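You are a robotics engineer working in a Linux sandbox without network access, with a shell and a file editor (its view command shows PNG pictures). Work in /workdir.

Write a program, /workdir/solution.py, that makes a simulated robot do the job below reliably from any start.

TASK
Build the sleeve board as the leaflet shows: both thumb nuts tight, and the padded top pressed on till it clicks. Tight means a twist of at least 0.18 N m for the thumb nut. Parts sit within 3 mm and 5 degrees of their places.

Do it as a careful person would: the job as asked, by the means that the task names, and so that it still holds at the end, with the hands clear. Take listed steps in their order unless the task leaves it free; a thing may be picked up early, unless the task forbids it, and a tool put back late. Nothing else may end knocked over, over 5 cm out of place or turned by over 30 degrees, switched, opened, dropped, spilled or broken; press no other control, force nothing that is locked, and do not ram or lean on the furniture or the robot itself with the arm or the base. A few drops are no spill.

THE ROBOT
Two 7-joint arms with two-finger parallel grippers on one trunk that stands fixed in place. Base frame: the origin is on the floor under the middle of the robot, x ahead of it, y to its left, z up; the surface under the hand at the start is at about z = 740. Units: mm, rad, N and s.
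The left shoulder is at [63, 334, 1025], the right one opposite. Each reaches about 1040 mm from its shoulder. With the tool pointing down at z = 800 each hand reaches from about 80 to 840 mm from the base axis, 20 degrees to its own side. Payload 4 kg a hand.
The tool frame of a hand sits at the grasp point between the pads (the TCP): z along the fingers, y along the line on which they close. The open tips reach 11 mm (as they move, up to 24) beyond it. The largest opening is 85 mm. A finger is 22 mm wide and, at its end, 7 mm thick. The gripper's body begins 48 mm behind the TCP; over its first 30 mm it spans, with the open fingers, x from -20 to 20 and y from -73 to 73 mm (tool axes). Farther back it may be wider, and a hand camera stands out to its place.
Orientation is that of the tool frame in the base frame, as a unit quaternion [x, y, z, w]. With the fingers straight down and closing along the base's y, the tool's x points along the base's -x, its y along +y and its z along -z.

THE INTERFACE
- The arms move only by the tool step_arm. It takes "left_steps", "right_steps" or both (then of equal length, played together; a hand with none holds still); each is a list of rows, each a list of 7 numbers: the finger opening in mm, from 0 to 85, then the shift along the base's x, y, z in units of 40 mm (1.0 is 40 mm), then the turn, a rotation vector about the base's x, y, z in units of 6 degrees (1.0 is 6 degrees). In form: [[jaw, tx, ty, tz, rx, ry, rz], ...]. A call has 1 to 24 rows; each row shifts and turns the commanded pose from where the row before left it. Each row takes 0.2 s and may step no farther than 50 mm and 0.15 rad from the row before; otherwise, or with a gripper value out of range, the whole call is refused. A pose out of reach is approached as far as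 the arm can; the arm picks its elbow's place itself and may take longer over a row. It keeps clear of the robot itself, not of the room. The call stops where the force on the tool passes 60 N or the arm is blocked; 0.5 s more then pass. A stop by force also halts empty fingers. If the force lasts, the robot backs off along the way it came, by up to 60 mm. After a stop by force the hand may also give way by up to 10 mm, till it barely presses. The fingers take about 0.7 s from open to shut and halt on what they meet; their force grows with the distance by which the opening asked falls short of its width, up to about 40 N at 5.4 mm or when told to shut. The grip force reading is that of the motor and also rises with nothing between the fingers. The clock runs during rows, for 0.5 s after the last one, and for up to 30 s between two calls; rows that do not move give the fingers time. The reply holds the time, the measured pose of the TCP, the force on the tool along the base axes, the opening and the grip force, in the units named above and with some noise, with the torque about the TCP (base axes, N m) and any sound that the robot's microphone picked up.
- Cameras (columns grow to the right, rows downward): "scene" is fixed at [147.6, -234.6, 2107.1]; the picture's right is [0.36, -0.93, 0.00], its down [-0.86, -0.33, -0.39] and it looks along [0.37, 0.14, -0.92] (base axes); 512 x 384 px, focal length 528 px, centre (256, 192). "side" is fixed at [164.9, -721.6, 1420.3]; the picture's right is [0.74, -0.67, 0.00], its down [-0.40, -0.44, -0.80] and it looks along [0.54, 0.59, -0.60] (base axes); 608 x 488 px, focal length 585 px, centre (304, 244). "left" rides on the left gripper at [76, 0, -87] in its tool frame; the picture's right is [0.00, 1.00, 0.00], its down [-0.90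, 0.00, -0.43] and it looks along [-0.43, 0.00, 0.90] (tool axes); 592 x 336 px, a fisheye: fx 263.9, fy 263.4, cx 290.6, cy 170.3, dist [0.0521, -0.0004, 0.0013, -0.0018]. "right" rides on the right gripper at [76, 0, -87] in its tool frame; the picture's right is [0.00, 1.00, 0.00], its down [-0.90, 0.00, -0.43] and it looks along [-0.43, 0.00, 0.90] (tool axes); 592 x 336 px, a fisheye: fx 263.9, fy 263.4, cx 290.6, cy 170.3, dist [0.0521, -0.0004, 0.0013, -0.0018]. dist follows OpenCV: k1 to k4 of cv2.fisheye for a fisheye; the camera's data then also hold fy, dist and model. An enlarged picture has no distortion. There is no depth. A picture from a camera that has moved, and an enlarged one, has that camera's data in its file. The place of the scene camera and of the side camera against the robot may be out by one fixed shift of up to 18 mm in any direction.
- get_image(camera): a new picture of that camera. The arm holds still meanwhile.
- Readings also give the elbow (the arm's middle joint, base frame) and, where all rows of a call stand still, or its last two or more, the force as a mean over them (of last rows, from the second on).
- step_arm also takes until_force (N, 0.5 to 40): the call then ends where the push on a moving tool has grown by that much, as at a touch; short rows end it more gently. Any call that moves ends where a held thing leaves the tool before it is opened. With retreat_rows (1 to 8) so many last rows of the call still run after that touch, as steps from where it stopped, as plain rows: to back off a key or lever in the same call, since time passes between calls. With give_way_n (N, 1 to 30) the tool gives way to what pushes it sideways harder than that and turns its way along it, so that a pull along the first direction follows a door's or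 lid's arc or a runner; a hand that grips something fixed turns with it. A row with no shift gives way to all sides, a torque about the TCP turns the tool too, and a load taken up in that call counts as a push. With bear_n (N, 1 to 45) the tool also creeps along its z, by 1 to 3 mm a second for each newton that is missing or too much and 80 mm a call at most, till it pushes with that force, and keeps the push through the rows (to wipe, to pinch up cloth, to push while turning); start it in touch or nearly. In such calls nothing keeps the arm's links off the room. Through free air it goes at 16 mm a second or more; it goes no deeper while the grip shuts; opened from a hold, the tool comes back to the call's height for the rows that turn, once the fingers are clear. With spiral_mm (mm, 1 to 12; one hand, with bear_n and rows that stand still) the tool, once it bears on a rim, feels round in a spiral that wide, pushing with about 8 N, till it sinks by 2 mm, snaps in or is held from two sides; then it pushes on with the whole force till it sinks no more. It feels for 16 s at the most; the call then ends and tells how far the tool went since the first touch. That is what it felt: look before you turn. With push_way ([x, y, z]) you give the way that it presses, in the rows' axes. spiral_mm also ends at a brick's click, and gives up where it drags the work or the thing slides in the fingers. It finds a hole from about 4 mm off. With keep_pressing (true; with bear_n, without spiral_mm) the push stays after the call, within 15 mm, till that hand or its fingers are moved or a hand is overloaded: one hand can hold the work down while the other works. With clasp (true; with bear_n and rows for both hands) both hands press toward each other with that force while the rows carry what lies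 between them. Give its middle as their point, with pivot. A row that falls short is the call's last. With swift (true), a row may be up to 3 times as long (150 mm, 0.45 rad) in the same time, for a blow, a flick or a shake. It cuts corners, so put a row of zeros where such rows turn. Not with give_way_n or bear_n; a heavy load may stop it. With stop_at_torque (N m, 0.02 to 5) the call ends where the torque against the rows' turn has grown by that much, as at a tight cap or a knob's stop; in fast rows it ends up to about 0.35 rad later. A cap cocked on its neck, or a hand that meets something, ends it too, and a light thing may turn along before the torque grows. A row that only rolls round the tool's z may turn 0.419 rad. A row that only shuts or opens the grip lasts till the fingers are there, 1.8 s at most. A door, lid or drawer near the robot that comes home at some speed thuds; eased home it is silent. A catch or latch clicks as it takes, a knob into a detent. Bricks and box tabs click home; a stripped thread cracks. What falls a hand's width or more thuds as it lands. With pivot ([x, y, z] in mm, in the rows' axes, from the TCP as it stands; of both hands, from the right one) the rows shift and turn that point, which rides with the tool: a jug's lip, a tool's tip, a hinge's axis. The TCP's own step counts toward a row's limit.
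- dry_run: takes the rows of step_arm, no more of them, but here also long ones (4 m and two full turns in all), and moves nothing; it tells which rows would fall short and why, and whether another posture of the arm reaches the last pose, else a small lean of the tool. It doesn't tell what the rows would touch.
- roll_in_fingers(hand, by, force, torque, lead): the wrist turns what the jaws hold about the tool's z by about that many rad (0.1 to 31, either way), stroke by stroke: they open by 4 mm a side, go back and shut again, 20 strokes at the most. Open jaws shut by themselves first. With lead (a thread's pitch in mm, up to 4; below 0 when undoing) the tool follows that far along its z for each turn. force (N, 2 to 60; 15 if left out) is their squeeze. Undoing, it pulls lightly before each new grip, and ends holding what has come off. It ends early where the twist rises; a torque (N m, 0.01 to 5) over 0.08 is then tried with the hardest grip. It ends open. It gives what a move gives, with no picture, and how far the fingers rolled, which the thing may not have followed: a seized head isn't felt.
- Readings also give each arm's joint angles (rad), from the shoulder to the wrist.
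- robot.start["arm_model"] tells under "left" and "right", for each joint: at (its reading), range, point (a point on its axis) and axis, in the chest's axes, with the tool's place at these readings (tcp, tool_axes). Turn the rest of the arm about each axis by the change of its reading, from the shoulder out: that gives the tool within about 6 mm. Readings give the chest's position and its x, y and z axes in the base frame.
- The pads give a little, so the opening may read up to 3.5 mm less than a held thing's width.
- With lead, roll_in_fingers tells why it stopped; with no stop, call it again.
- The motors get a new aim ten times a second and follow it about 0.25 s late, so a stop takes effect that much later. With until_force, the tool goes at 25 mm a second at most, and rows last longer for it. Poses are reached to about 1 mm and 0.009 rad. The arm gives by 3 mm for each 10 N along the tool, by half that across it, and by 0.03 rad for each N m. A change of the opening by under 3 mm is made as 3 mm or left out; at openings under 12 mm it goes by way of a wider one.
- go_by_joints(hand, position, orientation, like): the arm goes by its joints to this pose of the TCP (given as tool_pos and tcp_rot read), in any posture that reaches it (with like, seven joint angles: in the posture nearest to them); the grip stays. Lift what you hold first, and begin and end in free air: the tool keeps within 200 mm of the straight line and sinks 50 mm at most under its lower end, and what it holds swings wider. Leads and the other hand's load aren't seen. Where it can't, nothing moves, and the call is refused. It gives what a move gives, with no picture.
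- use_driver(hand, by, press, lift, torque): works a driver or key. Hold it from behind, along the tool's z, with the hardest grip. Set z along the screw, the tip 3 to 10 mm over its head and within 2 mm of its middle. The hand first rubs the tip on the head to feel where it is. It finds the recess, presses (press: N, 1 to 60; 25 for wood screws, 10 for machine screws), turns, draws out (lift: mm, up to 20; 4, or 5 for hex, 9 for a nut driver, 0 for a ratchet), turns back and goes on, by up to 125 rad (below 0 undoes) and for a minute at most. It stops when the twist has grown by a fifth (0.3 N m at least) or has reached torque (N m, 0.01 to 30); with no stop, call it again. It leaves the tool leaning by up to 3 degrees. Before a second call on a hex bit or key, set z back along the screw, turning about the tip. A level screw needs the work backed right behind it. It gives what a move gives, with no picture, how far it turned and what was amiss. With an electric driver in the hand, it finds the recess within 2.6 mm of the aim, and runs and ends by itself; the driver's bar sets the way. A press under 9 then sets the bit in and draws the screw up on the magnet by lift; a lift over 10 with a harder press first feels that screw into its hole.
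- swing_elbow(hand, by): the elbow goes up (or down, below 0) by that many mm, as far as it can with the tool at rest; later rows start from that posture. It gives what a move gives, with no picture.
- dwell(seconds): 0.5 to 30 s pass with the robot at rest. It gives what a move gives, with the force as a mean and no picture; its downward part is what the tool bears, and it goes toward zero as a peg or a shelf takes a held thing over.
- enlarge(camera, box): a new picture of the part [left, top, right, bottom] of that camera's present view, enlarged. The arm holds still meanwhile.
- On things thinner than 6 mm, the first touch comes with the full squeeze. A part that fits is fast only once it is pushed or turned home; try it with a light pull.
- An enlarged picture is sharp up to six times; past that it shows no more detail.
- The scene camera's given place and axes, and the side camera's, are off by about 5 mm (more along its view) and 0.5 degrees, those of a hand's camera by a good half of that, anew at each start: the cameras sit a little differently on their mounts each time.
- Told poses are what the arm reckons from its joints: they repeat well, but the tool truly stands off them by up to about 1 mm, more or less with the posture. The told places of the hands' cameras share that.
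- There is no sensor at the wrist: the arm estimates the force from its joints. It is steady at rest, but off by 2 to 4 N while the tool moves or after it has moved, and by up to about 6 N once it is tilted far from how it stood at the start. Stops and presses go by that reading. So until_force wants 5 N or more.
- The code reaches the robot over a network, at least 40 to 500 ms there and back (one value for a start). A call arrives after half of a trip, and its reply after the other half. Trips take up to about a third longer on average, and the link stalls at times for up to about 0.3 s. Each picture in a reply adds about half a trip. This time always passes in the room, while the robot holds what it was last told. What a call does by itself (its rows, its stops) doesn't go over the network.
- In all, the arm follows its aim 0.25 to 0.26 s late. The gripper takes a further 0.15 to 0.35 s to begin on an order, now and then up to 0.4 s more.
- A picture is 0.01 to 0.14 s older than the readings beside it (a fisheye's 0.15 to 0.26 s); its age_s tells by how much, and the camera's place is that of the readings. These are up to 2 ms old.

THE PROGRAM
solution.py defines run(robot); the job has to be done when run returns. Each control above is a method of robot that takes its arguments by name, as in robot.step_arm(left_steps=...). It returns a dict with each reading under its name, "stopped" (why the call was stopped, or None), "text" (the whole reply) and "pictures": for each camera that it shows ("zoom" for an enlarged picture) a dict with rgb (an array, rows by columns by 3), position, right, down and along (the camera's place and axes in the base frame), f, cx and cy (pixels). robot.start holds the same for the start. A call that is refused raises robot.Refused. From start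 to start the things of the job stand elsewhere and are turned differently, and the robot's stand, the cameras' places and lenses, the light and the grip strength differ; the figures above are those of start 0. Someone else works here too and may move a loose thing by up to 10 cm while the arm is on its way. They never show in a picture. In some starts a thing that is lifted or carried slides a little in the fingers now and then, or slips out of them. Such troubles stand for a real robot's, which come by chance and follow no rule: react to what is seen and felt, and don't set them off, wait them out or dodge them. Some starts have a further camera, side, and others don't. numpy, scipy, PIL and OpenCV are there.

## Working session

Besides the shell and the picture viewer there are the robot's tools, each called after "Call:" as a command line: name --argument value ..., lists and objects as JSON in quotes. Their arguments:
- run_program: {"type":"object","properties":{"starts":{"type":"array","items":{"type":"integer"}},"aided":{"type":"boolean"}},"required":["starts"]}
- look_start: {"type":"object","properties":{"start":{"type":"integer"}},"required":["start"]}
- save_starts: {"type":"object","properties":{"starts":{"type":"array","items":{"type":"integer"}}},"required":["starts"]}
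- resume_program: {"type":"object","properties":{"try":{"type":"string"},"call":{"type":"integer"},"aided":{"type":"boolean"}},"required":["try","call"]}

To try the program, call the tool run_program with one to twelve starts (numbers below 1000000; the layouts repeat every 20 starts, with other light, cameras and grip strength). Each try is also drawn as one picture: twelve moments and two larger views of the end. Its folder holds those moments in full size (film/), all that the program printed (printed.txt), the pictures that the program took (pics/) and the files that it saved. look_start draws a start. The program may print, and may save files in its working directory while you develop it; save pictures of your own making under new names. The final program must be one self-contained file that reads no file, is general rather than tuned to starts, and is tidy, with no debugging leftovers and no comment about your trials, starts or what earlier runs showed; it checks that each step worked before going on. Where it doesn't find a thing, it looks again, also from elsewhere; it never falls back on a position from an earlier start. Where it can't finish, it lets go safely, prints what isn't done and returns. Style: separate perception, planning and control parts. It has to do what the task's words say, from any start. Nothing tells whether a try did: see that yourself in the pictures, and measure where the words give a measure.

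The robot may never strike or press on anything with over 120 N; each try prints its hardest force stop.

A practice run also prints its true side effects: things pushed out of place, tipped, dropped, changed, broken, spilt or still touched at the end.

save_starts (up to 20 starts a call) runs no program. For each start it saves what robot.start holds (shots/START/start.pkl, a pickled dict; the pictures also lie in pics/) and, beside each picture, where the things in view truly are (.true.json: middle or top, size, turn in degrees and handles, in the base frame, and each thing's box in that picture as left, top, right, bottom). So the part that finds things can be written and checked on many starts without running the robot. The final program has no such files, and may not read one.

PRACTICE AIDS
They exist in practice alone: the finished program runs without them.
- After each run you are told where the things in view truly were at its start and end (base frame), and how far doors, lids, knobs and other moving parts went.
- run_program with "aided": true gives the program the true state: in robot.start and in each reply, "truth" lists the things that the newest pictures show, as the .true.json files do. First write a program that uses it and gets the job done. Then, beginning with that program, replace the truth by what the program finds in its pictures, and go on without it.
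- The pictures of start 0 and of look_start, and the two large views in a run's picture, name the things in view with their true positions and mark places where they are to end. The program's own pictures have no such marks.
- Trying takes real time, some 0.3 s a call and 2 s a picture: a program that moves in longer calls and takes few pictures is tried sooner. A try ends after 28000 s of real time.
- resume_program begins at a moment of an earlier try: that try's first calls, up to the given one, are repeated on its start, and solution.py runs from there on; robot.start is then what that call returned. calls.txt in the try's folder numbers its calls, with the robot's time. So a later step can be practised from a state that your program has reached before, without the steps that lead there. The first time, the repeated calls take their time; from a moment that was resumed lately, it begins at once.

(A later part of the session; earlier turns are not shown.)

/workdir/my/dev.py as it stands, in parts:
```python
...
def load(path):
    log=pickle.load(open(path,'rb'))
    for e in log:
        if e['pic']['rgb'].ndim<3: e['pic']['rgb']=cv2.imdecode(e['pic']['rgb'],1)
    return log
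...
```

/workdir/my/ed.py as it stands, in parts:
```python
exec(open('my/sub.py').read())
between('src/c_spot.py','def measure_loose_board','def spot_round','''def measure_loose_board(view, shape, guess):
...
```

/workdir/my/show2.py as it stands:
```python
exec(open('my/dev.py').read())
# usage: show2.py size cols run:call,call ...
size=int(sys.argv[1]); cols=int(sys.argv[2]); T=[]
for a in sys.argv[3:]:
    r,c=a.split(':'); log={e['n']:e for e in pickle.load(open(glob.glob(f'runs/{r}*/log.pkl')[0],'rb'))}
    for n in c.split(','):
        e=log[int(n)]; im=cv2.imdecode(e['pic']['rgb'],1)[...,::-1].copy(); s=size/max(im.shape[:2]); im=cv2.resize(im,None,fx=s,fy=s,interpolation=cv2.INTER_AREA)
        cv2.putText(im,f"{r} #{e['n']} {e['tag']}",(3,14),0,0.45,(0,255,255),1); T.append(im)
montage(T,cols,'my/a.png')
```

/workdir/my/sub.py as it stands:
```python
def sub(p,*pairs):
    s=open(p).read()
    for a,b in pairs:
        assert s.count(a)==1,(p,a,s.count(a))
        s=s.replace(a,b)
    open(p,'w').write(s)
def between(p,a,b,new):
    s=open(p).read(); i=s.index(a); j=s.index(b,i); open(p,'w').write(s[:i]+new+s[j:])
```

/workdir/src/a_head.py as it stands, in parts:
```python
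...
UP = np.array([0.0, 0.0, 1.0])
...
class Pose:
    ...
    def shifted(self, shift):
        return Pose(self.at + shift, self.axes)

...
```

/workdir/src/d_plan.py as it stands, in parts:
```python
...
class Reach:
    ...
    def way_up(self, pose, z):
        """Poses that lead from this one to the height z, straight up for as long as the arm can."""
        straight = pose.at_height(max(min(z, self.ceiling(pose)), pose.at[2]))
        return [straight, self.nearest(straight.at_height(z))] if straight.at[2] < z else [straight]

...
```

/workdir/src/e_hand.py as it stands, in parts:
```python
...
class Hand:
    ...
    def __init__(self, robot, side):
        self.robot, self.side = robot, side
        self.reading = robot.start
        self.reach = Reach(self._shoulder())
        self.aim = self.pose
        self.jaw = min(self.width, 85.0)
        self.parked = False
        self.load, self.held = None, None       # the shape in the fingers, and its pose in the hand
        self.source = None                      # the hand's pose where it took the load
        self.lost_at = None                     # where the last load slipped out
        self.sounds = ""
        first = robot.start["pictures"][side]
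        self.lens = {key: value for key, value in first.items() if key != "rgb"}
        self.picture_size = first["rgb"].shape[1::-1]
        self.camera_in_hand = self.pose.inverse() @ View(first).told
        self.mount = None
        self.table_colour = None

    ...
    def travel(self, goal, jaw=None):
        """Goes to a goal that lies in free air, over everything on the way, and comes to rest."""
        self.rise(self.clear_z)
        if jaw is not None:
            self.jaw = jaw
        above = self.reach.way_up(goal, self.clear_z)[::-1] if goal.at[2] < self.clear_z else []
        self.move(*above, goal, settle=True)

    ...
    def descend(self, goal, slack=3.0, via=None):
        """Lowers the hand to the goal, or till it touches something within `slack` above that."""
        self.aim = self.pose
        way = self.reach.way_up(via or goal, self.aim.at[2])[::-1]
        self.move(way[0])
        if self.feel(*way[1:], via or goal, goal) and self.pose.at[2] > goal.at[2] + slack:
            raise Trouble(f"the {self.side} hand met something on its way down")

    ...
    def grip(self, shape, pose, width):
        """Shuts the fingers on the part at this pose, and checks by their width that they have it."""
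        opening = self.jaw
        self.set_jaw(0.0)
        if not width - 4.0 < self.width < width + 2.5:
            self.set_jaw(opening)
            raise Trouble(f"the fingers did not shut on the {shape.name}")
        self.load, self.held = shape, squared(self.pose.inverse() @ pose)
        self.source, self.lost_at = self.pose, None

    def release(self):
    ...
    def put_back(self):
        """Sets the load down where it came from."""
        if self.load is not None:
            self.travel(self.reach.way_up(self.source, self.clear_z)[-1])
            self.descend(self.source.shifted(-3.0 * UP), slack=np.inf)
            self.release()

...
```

Call:
run_program --starts '[2104,2106,2109,2112]' --aided true

```text
start 2104: the program ran to its end; ended at 1409 s after 449 calls; force stops 0; side effects: none; picture: runs/019_start2104/film.png
truly, at the start (base frame, mm): sleeve board base middle [591.0, -71.0, 803.0], turned 44.0 degrees; sleeve board arm middle [782.0, -327.0, 767.0], turned -176.0 degrees; wooden post middle [723.0, 299.0, 783.0], turned -99.0 degrees; washer middle [607.0, 318.0, 755.0], turned -99.0 degrees; wooden post middle [708.0, 210.0, 783.0], turned -99.0 degrees; washer middle [593.0, 229.0, 755.0], turned -99.0 degrees; thumb nut middle [662.0, 309.0, 752.0], turned -99.0 degrees; thumb nut middle [647.0, 220.0, 752.0], turned -99.0 degrees; padded top middle [789.0, -420.0, 768.0], turned -176.0 degrees; sleeve board parts tray middle [654.0, 264.0, 747.0], turned -99.0 degrees
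truly, at the end (base frame, mm): sleeve board base middle [578.0, -67.0, 803.0], turned 46.0 degrees; sleeve board arm middle [578.0, -69.0, 842.0], turned 46.0 degrees; wooden post middle [669.0, 27.0, 797.0], turned -126.0 degrees; washer middle [589.0, -57.0, 850.0], turned -141.0 degrees; wooden post middle [589.0, -57.0, 797.0], turned -127.0 degrees; washer middle [669.0, 26.0, 850.0], turned -117.0 degrees; thumb nut middle [589.0, -57.0, 858.0], turned -162.0 degrees; thumb nut middle [669.0, 26.0, 858.0], turned -141.0 degrees; padded top middle [596.0, -235.0, 816.0], turned 108.0 degrees; small orange t-shirt middle [634.0, 566.0, 775.0], its own corners (two of the hem, then the upper outer ends) [[552.0, 547.0, 747.0], [619.0, 568.0, 745.0], [684.0, 464.0, 745.0], [573.0, 636.0, 745.0]], the middle of its top edge [712.0, 543.0, 749.0], 20% lying open; ironing tub middle [718.0, 558.0, 780.0], turned -87.0 degrees
drop arm
the arm: FORCED DROP
drop padded top
the padded top: FORCED DROP
the padded top: it sat askew in the fingers and was set down
the padded top: it sat askew in the fingers and was set down
the padded top: it sat askew in the fingers and was set down
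the padded top: it sat askew in the fingers and was set down
the padded top: it sat askew in the fingers and was set down
the padded top: it sat askew in the fingers and was set down
the padded top: it sat askew in the fingers and was set down
Not done: the padded top; pressing the top home.
real 1940 {'step_arm': 819, 'get_image': 16, 'enlarge': 71, 'roll_in_fingers': 876}

start 2106: the program ran to its end; ended at 1282 s after 365 calls; force stops 0; side effects: none; picture: runs/019_start2106/film.png
truly, at the start (base frame, mm): sleeve board base middle [553.0, -12.0, 803.0], turned -25.0 degrees; sleeve board arm middle [739.0, -295.0, 767.0], turned 175.0 degrees; wooden post middle [710.0, 358.0, 783.0], turned -106.0 degrees; washer middle [598.0, 391.0, 755.0], turned -106.0 degrees; wooden post middle [685.0, 271.0, 783.0], turned -106.0 degrees; washer middle [573.0, 304.0, 755.0], turned -106.0 degrees; thumb nut middle [651.0, 375.0, 752.0], turned -106.0 degrees; thumb nut middle [625.0, 289.0, 752.0], turned -106.0 degrees; padded top middle [731.0, -389.0, 768.0], turned 175.0 degrees; sleeve board parts tray middle [638.0, 332.0, 747.0], turned -106.0 degrees
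truly, at the end (base frame, mm): sleeve board base middle [506.0, 6.0, 803.0], turned -24.0 degrees; sleeve board arm middle [504.0, 7.0, 842.0], turned -24.0 degrees; wooden post middle [625.0, -46.0, 797.0], turned -141.0 degrees; washer middle [520.0, 0.0, 850.0], turned -147.0 degrees; wooden post middle [519.0, 0.0, 797.0], turned -137.0 degrees; washer middle [624.0, -46.0, 850.0], turned -139.0 degrees; thumb nut middle [624.0, -46.0, 858.0], turned -175.0 degrees; thumb nut middle [519.0, 0.0, 858.0], turned 104.0 degrees; padded top middle [602.0, -459.0, 764.0], turned 176.0 degrees; small orange t-shirt middle [632.0, 610.0, 775.0], its own corners (two of the hem, then the upper outer ends) [[550.0, 595.0, 747.0], [618.0, 613.0, 745.0], [678.0, 506.0, 745.0], [575.0, 684.0, 745.0]], the middle of its top edge [709.0, 583.0, 749.0], 20% lying open; ironing tub middle [716.0, 598.0, 780.0], turned -90.0 degrees; sleeve board parts tray middle [638.0, 332.0, 747.0], turned -106.0 degrees
drop arm
the arm: FORCED DROP
the nut on the middle bolt: the fingers did not shut on the thumb nut
drop padded top
the padded top: FORCED DROP
the padded top: it lies upside down
the padded top: it lies upside down
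the padded top: it lies upside down
the padded top: it lies upside down
the padded top: it lies upside down
the padded top: it lies upside down
the padded top: it lies upside down
Not done: the padded top; pressing the top home.
real 1852 {'step_arm': 713, 'get_image': 18, 'enlarge': 72, 'roll_in_fingers': 879, 'go_by_joints': 2}

start 2109: the program ran to its end; ended at 1048 s after 320 calls; force stops 0; side effects: none; picture: runs/019_start2109/film.png
truly, at the start (base frame, mm): sleeve board base middle [534.0, 12.0, 803.0], turned 67.0 degrees; sleeve board arm middle [653.0, -305.0, 767.0], turned 172.0 degrees; wooden post middle [700.0, 366.0, 783.0], turned -94.0 degrees; washer middle [583.0, 375.0, 755.0], turned -94.0 degrees; wooden post middle [693.0, 276.0, 783.0], turned -94.0 degrees; washer middle [576.0, 285.0, 755.0], turned -94.0 degrees; thumb nut middle [638.0, 370.0, 752.0], turned -94.0 degrees; thumb nut middle [631.0, 281.0, 752.0], turned -94.0 degrees; padded top middle [640.0, -398.0, 768.0], turned 172.0 degrees; sleeve board tray middle [644.0, -351.0, 750.0], turned -98.0 degrees; sleeve board parts tray middle [634.0, 326.0, 747.0], turned -94.0 degrees; small orange t-shirt middle [640.0, 587.0, 775.0], its own corners (two of the hem, then the upper outer ends) [[556.0, 576.0, 747.0], [625.0, 590.0, 745.0], [680.0, 480.0, 745.0], [586.0, 663.0, 745.0]], the middle of its top edge [715.0, 556.0, 749.0], 20% lying open; sleeve board leaflet middle [877.0, 18.0, 873.0], turned -96.0 degrees; ironing tub middle [723.0, 570.0, 780.0], turned -93.0 degrees
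truly, at the end (base frame, mm): sleeve board base middle [534.0, 12.0, 803.0], turned 67.0 degrees; sleeve board arm middle [533.0, 10.0, 842.0], turned 67.0 degrees; wooden post middle [586.0, 132.0, 797.0], turned -123.0 degrees; washer middle [541.0, 26.0, 850.0], turned -137.0 degrees; wooden post middle [541.0, 26.0, 797.0], turned -123.0 degrees; washer middle [586.0, 131.0, 850.0], turned -110.0 degrees; thumb nut middle [586.0, 132.0, 858.0], turned -149.0 degrees; thumb nut middle [540.0, 26.0, 858.0], turned -138.0 degrees; padded top middle [533.0, 10.0, 857.0], turned 67.0 degrees; small orange t-shirt middle [640.0, 587.0, 775.0], its own corners (two of the hem, then the upper outer ends) [[556.0, 576.0, 747.0], [625.0, 590.0, 745.0], [680.0, 480.0, 745.0], [586.0, 663.0, 745.0]], the middle of its top edge [715.0, 556.0, 749.0], 20% lying open; sleeve board tray middle [644.0, -351.0, 750.0], turned -98.0 degrees; ironing tub middle [723.0, 570.0, 780.0], turned -93.0 degrees; sleeve board parts tray middle [634.0, 326.0, 747.0], turned -94.0 degrees
drop arm
the arm: FORCED DROP
drop padded top
the padded top: FORCED DROP
The sleeve board is built.
real 1559 {'step_arm': 589, 'get_image': 8, 'enlarge': 48, 'go_by_joints': 2, 'roll_in_fingers': 848}

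start 2112: the program ran to its end; ended at 1306 s after 390 calls; force stops 0; side effects: none; picture: runs/019_start2112/film.png
truly, at the start (base frame, mm): sleeve board base middle [518.0, -68.0, 803.0], turned -56.0 degrees; sleeve board arm middle [711.0, -320.0, 767.0], turned 177.0 degrees; wooden post middle [687.0, 320.0, 783.0], turned -95.0 degrees; washer middle [570.0, 329.0, 755.0], turned -95.0 degrees; wooden post middle [680.0, 230.0, 783.0], turned -95.0 degrees; washer middle [563.0, 239.0, 755.0], turned -95.0 degrees; thumb nut middle [625.0, 325.0, 752.0], turned -95.0 degrees; thumb nut middle [618.0, 235.0, 752.0], turned -95.0 degrees; padded top middle [706.0, -414.0, 768.0], turned 177.0 degrees; sleeve board parts tray middle [622.0, 280.0, 747.0], turned -95.0 degrees; sleeve board leaflet middle [853.0, 0.0, 873.0], turned -92.0 degrees; sleeve board tray middle [706.0, -367.0, 750.0], turned -93.0 degrees; small orange t-shirt middle [610.0, 553.0, 775.0], its own corners (two of the hem, then the upper outer ends) [[527.0, 542.0, 747.0], [595.0, 557.0, 745.0], [651.0, 447.0, 745.0], [556.0, 629.0, 745.0]], the middle of its top edge [685.0, 523.0, 749.0], 20% lying open
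truly, at the end (base frame, mm): sleeve board base middle [481.0, -30.0, 803.0], turned -56.0 degrees; sleeve board arm middle [480.0, -28.0, 842.0], turned -56.0 degrees; wooden post middle [554.0, -137.0, 797.0], turned -147.0 degrees; washer middle [490.0, -42.0, 850.0], turned -138.0 degrees; wooden post middle [489.0, -42.0, 797.0], turned 148.0 degrees; washer middle [554.0, -138.0, 850.0], turned -124.0 degrees; thumb nut middle [489.0, -42.0, 858.0], turned 111.0 degrees; thumb nut middle [554.0, -137.0, 858.0], turned -134.0 degrees; padded top middle [587.0, -299.0, 777.0], turned -129.0 degrees; small orange t-shirt middle [610.0, 553.0, 775.0], its own corners (two of the hem, then the upper outer ends) [[527.0, 542.0, 747.0], [595.0, 557.0, 745.0], [651.0, 447.0, 745.0], [556.0, 629.0, 745.0]], the middle of its top edge [685.0, 523.0, 749.0], 20% lying open; ironing tub middle [694.0, 538.0, 780.0], turned -92.0 degrees
the post on the outer bolt: the post slipped out of the fingers
drop arm
the arm: FORCED DROP
the nut on the middle bolt: the fingers did not shut on the thumb nut
drop padded top
the padded top: FORCED DROP
the padded top: it lies upside down
the padded top: it lies upside down
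the padded top: it lies upside down
the padded top: it lies upside down
the padded top: it lies upside down
the padded top: it lies upside down
the padded top: it lies upside down
Not done: the padded top; pressing the top home.
real 1849 {'step_arm': 709, 'get_image': 17, 'enlarge': 66, 'roll_in_fingers': 874, 'go_by_joints': 2}
```

```bash
cd /workdir && grep -H "slipped" runs/*/printed.txt | sed 's/runs.//; s/.printed.txt//' ; grep -H "did not shut" runs/*/printed.txt | sed 's/runs.//; s/.printed.txt//'; grep -B12 -A14 "did not shut" runs/019_start2106/trace.txt | sed -E 's/ \([0-9]+s\)//; s/ +/ /g' | cut -c1-170
```

```text
012_start1002:the nut on the middle bolt: the thumb nut slipped out of the fingers
012_start1002:the nut on the middle bolt: the thumb nut slipped out of the fingers
012_start1005:the post on the outer bolt: the post slipped out of the fingers
012_start1005:the nut on the middle bolt: the thumb nut slipped out of the fingers
013_start1103:the padded top: the padded top slipped out of the fingers
013_start1104:the nut on the middle bolt: the thumb nut slipped out of the fingers
013_start1107:the padded top: the padded top slipped out of the fingers
013_start1110:the post on the middle bolt: the post slipped out of the fingers
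013_start1114:the post on the outer bolt: the post slipped out of the fingers
014_start1201:the post on the outer bolt: the post slipped out of the fingers
014_start1201:the post on the outer bolt: the post slipped out of the fingers
014_start1201:the nut on the outer bolt: the thumb nut slipped out of the fingers
014_start1219:the nut on the outer bolt: the thumb nut slipped out of the fingers
016_start2105:the post on the middle bolt: the post slipped out of the fingers
017_start2103:the post on the middle bolt: the post slipped out of the fingers
017_start2108:the post on the middle bolt: the post slipped out of the fingers
017_start2117:the post on the middle bolt: the post slipped out of the fingers
017_start2117:the post on the middle bolt: the post slipped out of the fingers
017_start2117:the post on the middle bolt: the post slipped out of the fingers
017_start2117:the nut on the middle bolt: the thumb nut slipped out of the fingers
018_start2103:the nut on the outer bolt: the thumb nut slipped out of the fingers
018_start2108:the nut on the outer bolt: the thumb nut slipped out of the fingers
019_start2112:the post on the outer bolt: the post slipped out of the fingers
017_start2108:the washer on the outer bolt: the fingers did not shut on the washer
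017_start2108:the washer on the outer bolt: the fingers did not shut on the washer
017_start2108:the washer on the outer bolt: the fingers did not shut on the washer
017_start2108:the washer on the outer bolt: the fingers did not shut on the washer
017_start2108:the washer on the outer bolt: the fingers did not shut on the washer
018_start2103:the washer on the outer bolt: the fingers did not shut on the washer
018_start2103:the washer on the outer bolt: the fingers did not shut on the washer
018_start2103:the washer on the outer bolt: the fingers did not shut on the washer
018_start2106:the arm: the fingers did not shut on the arm
018_start2108:the washer on the outer bolt: the fingers did not shut on the washer
018_start2116:the washer on the outer bolt: the fingers did not shut on the washer
018_start2116:the washer on the outer bolt: the fingers did not shut on the washer
019_start2106:the nut on the middle bolt: the fingers did not shut on the thumb nut
019_start2112:the nut on the middle bolt: the fingers did not shut on the thumb nut
 #201 pic left find_on_bolt<fit_round
 = measure_upright ['washer'] ([623.51 -45.93 852.29] r[0. 0. 0.] 0.86)
 #202 411.8 find_round<fit_round step l [651.4, 375.9, 910.7] F[-1.1, -0.9, 1.7] Tz0.01 w41.2 j-0.32 
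 #203 pic left find_round<fit_round
 = identify ['thumb nut'] (thumb nut [651.48 374.87 759.71] r[0. 0. 0.] 0.94)
 #204 414.6 fetch_round<fit_round step l [651.4, 374.1, 910.8] F[-1.5, -0.4, 1.7] Tz-0.13 w41.2 j-0.33 
 #205 420.0 fetch_round<fit_round step l until=7.0 [651.4, 374.3, 793.3] F[0.7, -1.0, 0.4] Tz0.03 w41.2 j-0.39 
 #206 421.9 fetch_round<fit_round step l until=7.0 [651.2, 374.2, 770.7] F[0.2, -0.6, 0.2] Tz-0.06 w41.2 j-0.41 
 #207 pic left fetch_round<fit_round
 = measure ['thumb nut'] ([656.41 371.1 760.38] r[0. 0. 0.] 0.42)
 #208 424.2 fetch_round<fit_round step l [651.2, 374.2, 770.8] F[0.3, -0.6, 0.2] Tz-0.06 w0.0 j-0.41 
 #209 425.9 fetch_round<fit_round step l [651.2, 374.2, 770.8] F[0.3, -0.6, 0.3] Tz-0.06 w41.2 j-0.41 
the nut on the middle bolt: the fingers did not shut on the thumb nut
 #210 428.0 find_on_bolt<fit_round step l [650.8, 373.3, 912.1] F[0.0, -0.8, 0.1] Tz0.08 w41.2 j-0.34 
 #211 431.7 find_on_bolt<fit_round step l [518.6, 0.1, 911.1] F[0.8, -0.5, 0.8] Tz-0.1 w41.2 j-0.42 
 #212 pic left find_on_bolt<fit_round
 = measure_upright ['thumb nut'] ([524.83 -4.07 866.61] r[0. 0. 0.] 0.26)
 #213 436.3 scene<spot_boards step l [349.6, 561.2, 999.6] F[0.6, -0.3, 0.9] Tz-0.14 w41.2 j-0.16 
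 #214 pic scene scene<spot_boards
 = spot_board ['base'] ([488. 12. 758.] r[ 0. 0. 156.] 0.74)
 #215 441.3 look_down_on<spot_boards step l [511.2, 43.6, 1050.4] F[-1.1, -0.6, 1.5] Tz-0.12 w85.1 j-1.75 
 #216 pic left spot_boards<find_base
 = spot_board ['base'] ([556. -40. 758.] r[ 0. 0. 153.] 0.49)
 #217 443.9 look_down_on<picture_board step l [578.8, -8.2, 1049.6] F[-0.6, 0.2, 0.3] Tz-0.03 w85.1 j-1.68 
 #218 pic left picture_board<find_base
 = measure_mounted_arm [] ([502.57 7.1 849. ] r[ 0. 0. -23.5] 0.77)
 #219 446.9 find_on_bolt<fit_round step l [517.8, 0.2, 911.0] F[0.4, -0.7, 1.4] Tz0.07 w41.2 j-1.57 
```

```bash
cd /workdir && for r in 013_start1103 013_start1107; do grep -B4 -A22 "top slipped" runs/$r/trace.txt | grep -v " pic " | sed -E 's/ \([0-9]+s\)//; s/ +/ /g' | cut -c1-230; echo; done; grep -A24 "FORCED" runs/019_start2104/trace.txt | tail -14 | sed -E 's/ \([0-9]+s\)//; s/ +/ /g' | cut -c1-170
```

```text
 #267 960.2 fetch_board<fit_board step r until=7.0 [730.6, -390.8, 798.3] F[-0.5, -0.4, 1.9] Tz-0.15 w76.4 j-0.05 
 #268 961.9 fetch_board<fit_board step r until=7.0 [730.6, -391.4, 776.6] F[0.8, 0.2, 1.5] Tz-0.04 w76.4 j-0.06 
 #269 963.8 fetch_board<fit_board step r [730.7, -390.8, 777.2] F[0.8, -0.3, 2.1] Tz-0.08 w59.7 j-0.06 
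 #270 965.6 fetch_board<fit_board step r [731.0, -391.0, 863.9] F[0.9, -0.7, 1.0] Tz-0.15 w7.0 j-0.04 stopped in row 5 (right hand): the held thing left the tool
the padded top: the padded top slipped out of the fingers
 #271 966.6 look_down_on<picture_board step r [730.7, -390.6, 911.1] F[0.0, -1.1, -0.9] Tz-0.24 w0.0 j-0.03 
 #272 969.8 look_down_on<picture_board step r [604.4, -118.6, 1049.7] F[1.3, -0.3, 0.6] Tz-0.25 w85.0 j-1.49 
 = measure_loose_board ['padded top'] ([581.84 -83.68 875.05] r[ -0. -0. -169.44] 0.29)
 #274 975.1 scene<spot_boards step r [351.6, -559.4, 1000.5] F[0.6, 0.3, 1.6] Tz-0.2 w85.0 j0.05 
 = spot_board ['padded top'] ([ 728. -404. 786.] r[ 0. 0. 177.] 0.89)
 #276 980.1 look_down_on<spot_boards step r [695.5, -439.7, 1050.3] F[0.8, -0.2, 1.3] Tz-0.22 w85.0 j-1.46 
 = spot_board ['padded top'] ([ 736. -392. 786.] r[ 0. 0. 177.] 0.85)
 = measure_loose_board ['padded top'] ([ 742.07 -391.49 786.84] r[ 0. 0. 175.96] 0.83)
 = has_entered ['padded top'] False
 #279 985.6 fetch_board<fit_board step r [728.4, -390.3, 910.7] F[0.5, -0.9, 2.4] Tz-0.29 w76.4 j0.03 
 = refine ['padded top'] ([ 742.1 -392.31 786.95] r[ 0. 0. 175.95] 0.70)
 #281 986.7 fetch_board<fit_board step r [728.8, -390.6, 911.3] F[1.4, -0.8, 1.7] Tz-0.22 w76.4 j0.04 
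 #282 992.2 fetch_board<fit_board step r until=7.0 [728.5, -390.9, 793.4] F[1.1, -0.5, 1.7] Tz-0.14 w76.4 j0.05 
 #283 993.7 fetch_board<fit_board step r until=7.0 [728.3, -391.0, 775.5] F[1.3, -0.9, 2.0] Tz-0.03 w76.4 j0.05 
 #284 995.6 fetch_board<fit_board step r [728.3, -391.0, 776.1] F[0.9, -0.5, 2.6] Tz-0.09 w59.7 j0.05 
 #285 997.8 fetch_board<fit_board step r [728.4, -390.8, 912.2] F[0.5, -0.4, -0.6] Tz-0.27 w59.3 j0.04 
 #286 999.8 fetch_board<fit_board step r [589.1, -391.2, 912.0] F[1.5, -1.7, 0.0] Tz-0.18 w59.3 j0.07 

 #237 921.5 fetch_board<fit_board step r until=7.0 [790.4, -283.3, 803.1] F[0.9, -0.1, 2.7] Tz0.0 w76.4 j0.19 
 #238 923.6 fetch_board<fit_board step r until=7.0 [790.6, -283.0, 776.5] F[-0.3, 0.3, 0.9] Tz0.02 w76.4 j0.19 
 #239 925.8 fetch_board<fit_board step r [790.6, -283.3, 777.3] F[-1.6, -0.2, -0.4] Tz0.06 w59.6 j0.19 
 #240 927.8 fetch_board<fit_board step r [790.4, -282.7, 844.1] F[0.1, 0.0, 1.1] Tz0.04 w0.0 j0.19 stopped in row 5 (right hand): the held thing left the tool
the padded top: the padded top slipped out of the fingers
 #241 929.5 look_down_on<picture_board step r [774.8, -283.4, 911.9] F[-0.9, -0.5, -1.3] Tz-0.05 w0.0 j0.19 
 #242 933.3 look_down_on<picture_board step r [584.5, 48.5, 1050.6] F[-0.3, -0.7, 0.8] Tz-0.09 w84.8 j-1.49 
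 = measure_loose_board ['padded top'] ([579.71 91.98 875.18] r[ 0. 0. 31.84] 0.28)
 #244 940.1 scene<spot_boards step r [351.0, -559.8, 1001.7] F[-0.9, 0.1, 0.3] Tz-0.1 w84.8 j0.09 
 = spot_board ['padded top'] ([ 800. -260. 786.] r[ -0. -0. -165.] 0.89)
 #246 945.8 look_down_on<spot_boards step r [704.9, -303.5, 1049.8] F[-0.6, 0.1, 1.6] Tz-0.05 w84.8 j-1.45 
 = spot_board ['padded top'] ([ 800. -280. 786.] r[ -0. -0. -165.] 0.86)
 #248 948.1 look_down_on<picture_board step r [705.6, -321.7, 1049.4] F[0.1, 0.4, 0.1] Tz0.06 w84.8 j-1.45 
 = measure_loose_board ['padded top'] ([ 802.34 -280.9 786.91] r[ -0. -0. -165.86] 0.83)
 = has_entered ['padded top'] False
 #250 953.7 fetch_board<fit_board step r [774.7, -285.1, 910.7] F[0.9, -0.8, 0.1] Tz0.08 w76.0 j0.22 
 = refine ['padded top'] ([ 803.01 -281.06 786.6 ] r[ -0. -0. -165.88] 0.73)
 #252 955.1 fetch_board<fit_board step r [775.7, -284.8, 910.9] F[0.6, -0.6, 0.3] Tz0.05 w76.0 j0.21 
 #253 960.7 fetch_board<fit_board step r until=7.0 [789.7, -284.0, 802.7] F[-0.5, -1.2, 1.2] Tz-0.01 w76.0 j0.23 
 #254 962.6 fetch_board<fit_board step r until=7.0 [789.3, -283.8, 776.1] F[-0.5, 0.2, 1.9] Tz0.11 w76.0 j0.23 
 #255 964.5 fetch_board<fit_board step r [789.4, -284.0, 776.6] F[-1.0, 0.3, 2.4] Tz0.09 w59.6 j0.23 
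 #256 967.1 fetch_board<fit_board step r [775.0, -285.1, 914.1] F[1.1, -0.2, -1.9] Tz-0.05 w59.6 j0.21 

 = measure_loose_board ['padded top'] ([ 596.89 -241.2 833.9 ] r[ 24.04 -6.39 108.45] 0.83)
 = measure ['pocket'] ([ 589.84 -223.92 829.08] r[ 24.04 -6.39 108.45] 0.62)
 #302 1072.3 fetch_board<fit_board step r [591.0, -227.8, 910.8] F[0.5, 1.5, -0.9] Tz0.03 w76.4 j-0.95 
 #303 pic right fetch_board<fit_board
 = refine ['padded top'] ([ 597.26 -240.67 834.08] r[ 24.04 -6.39 108.43] 0.86)
 #304 1073.5 fetch_board<fit_board step r [591.0, -227.8, 911.0] F[0.5, 1.5, -0.8] Tz0.02 w76.4 j-0.95 
 #305 1077.8 fetch_board<fit_board step r until=7.0 [590.3, -227.2, 830.7] F[1.2, 1.6, 0.2] Tz0.03 w76.4 j-0.86 
 #306 1079.8 fetch_board<fit_board step r [590.5, -227.2, 831.0] F[1.1, 1.6, 0.5] Tz0.0 w61.6 j-0.86 
 #307 1081.4 fetch_board<fit_board step r [590.4, -226.9, 915.4] F[0.2, 2.0, -2.8] Tz0.03 w61.6 j-0.96 
 #308 1082.9 fetch_board<fit_board step r [590.8, -228.1, 910.8] F[-0.3, 1.8, -1.6] Tz-0.13 w61.6 j-1.16 
 #309 1084.1 fetch_board<fit_board step r [590.0, -228.6, 910.7] F[-0.1, 2.1, -1.3] Tz-0.14 w61.6 j-1.16 
 #310 pic right measure_load<check_load
 = measure_held ['padded top'] ([-13.42 0. 8.93] r[ 0.04 0.24 -0.37] 0.34)
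 #311 1085.8 give_up_grip<check_load step r [589.9, -228.7, 915.0] F[0.4, 1.8, -1.6] Tz-0.11 w61.6 j-1.17 
```

```bash
cd /workdir && n6=$(grep "pic right.*picture_board<find_board" runs/019_start2106/trace.txt | tail -1 | sed -E 's/ *#([0-9]+).*/\1/'); n12=$(grep "pic right.*picture_board<find_board" runs/019_start2112/trace.txt | tail -1 | sed -E 's/ *#([0-9]+).*/\1/'); python3 my/show2.py 400 4 019_start2104:301,310 019_start2106:$n6 019_start2112:$n12
```

```text
(no output)
```

View /workdir/my/a.png

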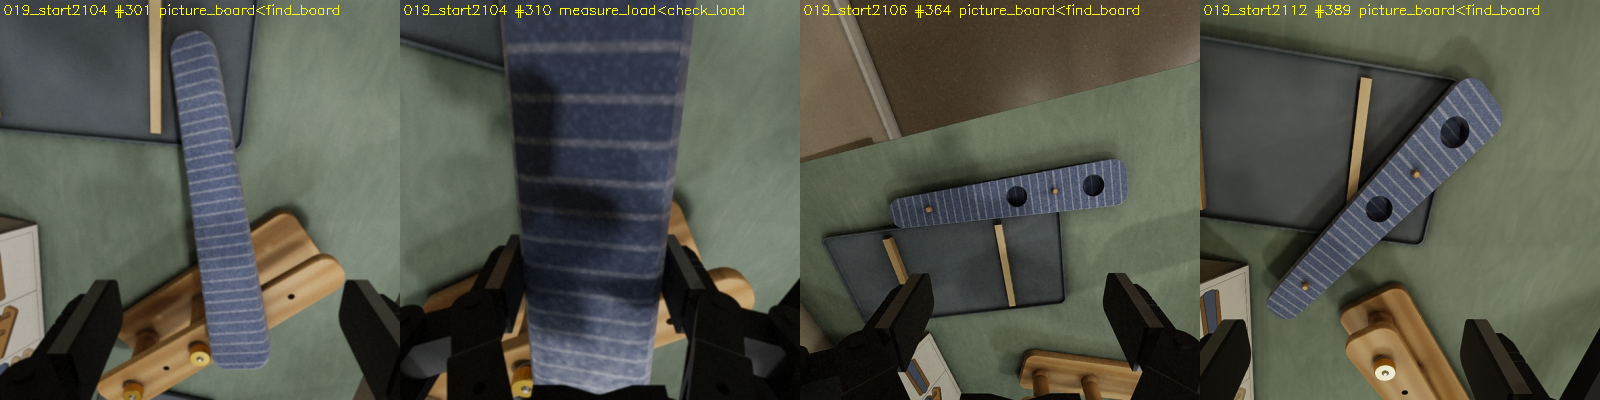

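```bash
cd /workdir && cat > /tmp/e3.py <<'E'
exec(open('my/sub.py').read())
sub('src/e_hand.py',("""        self.source = None                      # the hand's pose where it took the load
""","""        self.sources = {}                       # by name: the hand's pose where it first took such a part
"""),("""        self.source, self.lost_at = self.pose, None
""","""        self.sources.setdefault(shape.name, self.pose)
        self.lost_at = None
"""),("""            self.travel(self.reach.way_up(self.source, self.clear_z)[-1])
            self.descend(self.source.shifted(-3.0 * UP), slack=np.inf)
""","""            source = self.sources[self.load.name]
            self.travel(self.reach.way_up(source, self.clear_z)[-1])
            self.descend(source.shifted(-3.0 * UP), slack=np.inf)
"""))
E
python3 /tmp/e3.py && my/build.sh && cp -r src src_020 && cat my/ev.sh my/rolls.py | head -50
```

```text
#!/bin/sh
for r in runs/$1*; do echo "== $r"; awk '{ if (match($0,/^  #[0-9]+/)) {n=substr($0,4,RLENGTH-3); if (match($0,/heard.: .[a-z, ]+/)) print n": "substr($0,RSTART,RLENGTH)} else if ($0 !~ /^ / && $0 !~ /^real/) print n": "$0 }' $r/trace.txt | cut -c1-120; done
import re,sys,glob,pickle
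for r in sorted(glob.glob(f'runs/{sys.argv[1]}*')):
    o=''
    for l in open(r+'/trace.txt'):
        m=re.search(r"torqu=([\d.]+).*'fingers rolled': ([-\d.]+).*\}(.*)",l)
        if m: o+=('' if m[1]=='0.08' else 'F' if m[1]=='0.45' else 'P')+f'{float(m[2]):.2f}'.rstrip('0')+('*' if 'twist' in m[3] else '!'+m[3][:30] if m[3].strip() else '')+(' | ' if m[1]=='0.3' else ' ')
    L=pickle.load(open(r+'/log.pkl','rb')); g=[e['read']['left_grasp_force'] for e in L if e['load']=='post']
    print(r[-4:],g[:1],o)
```

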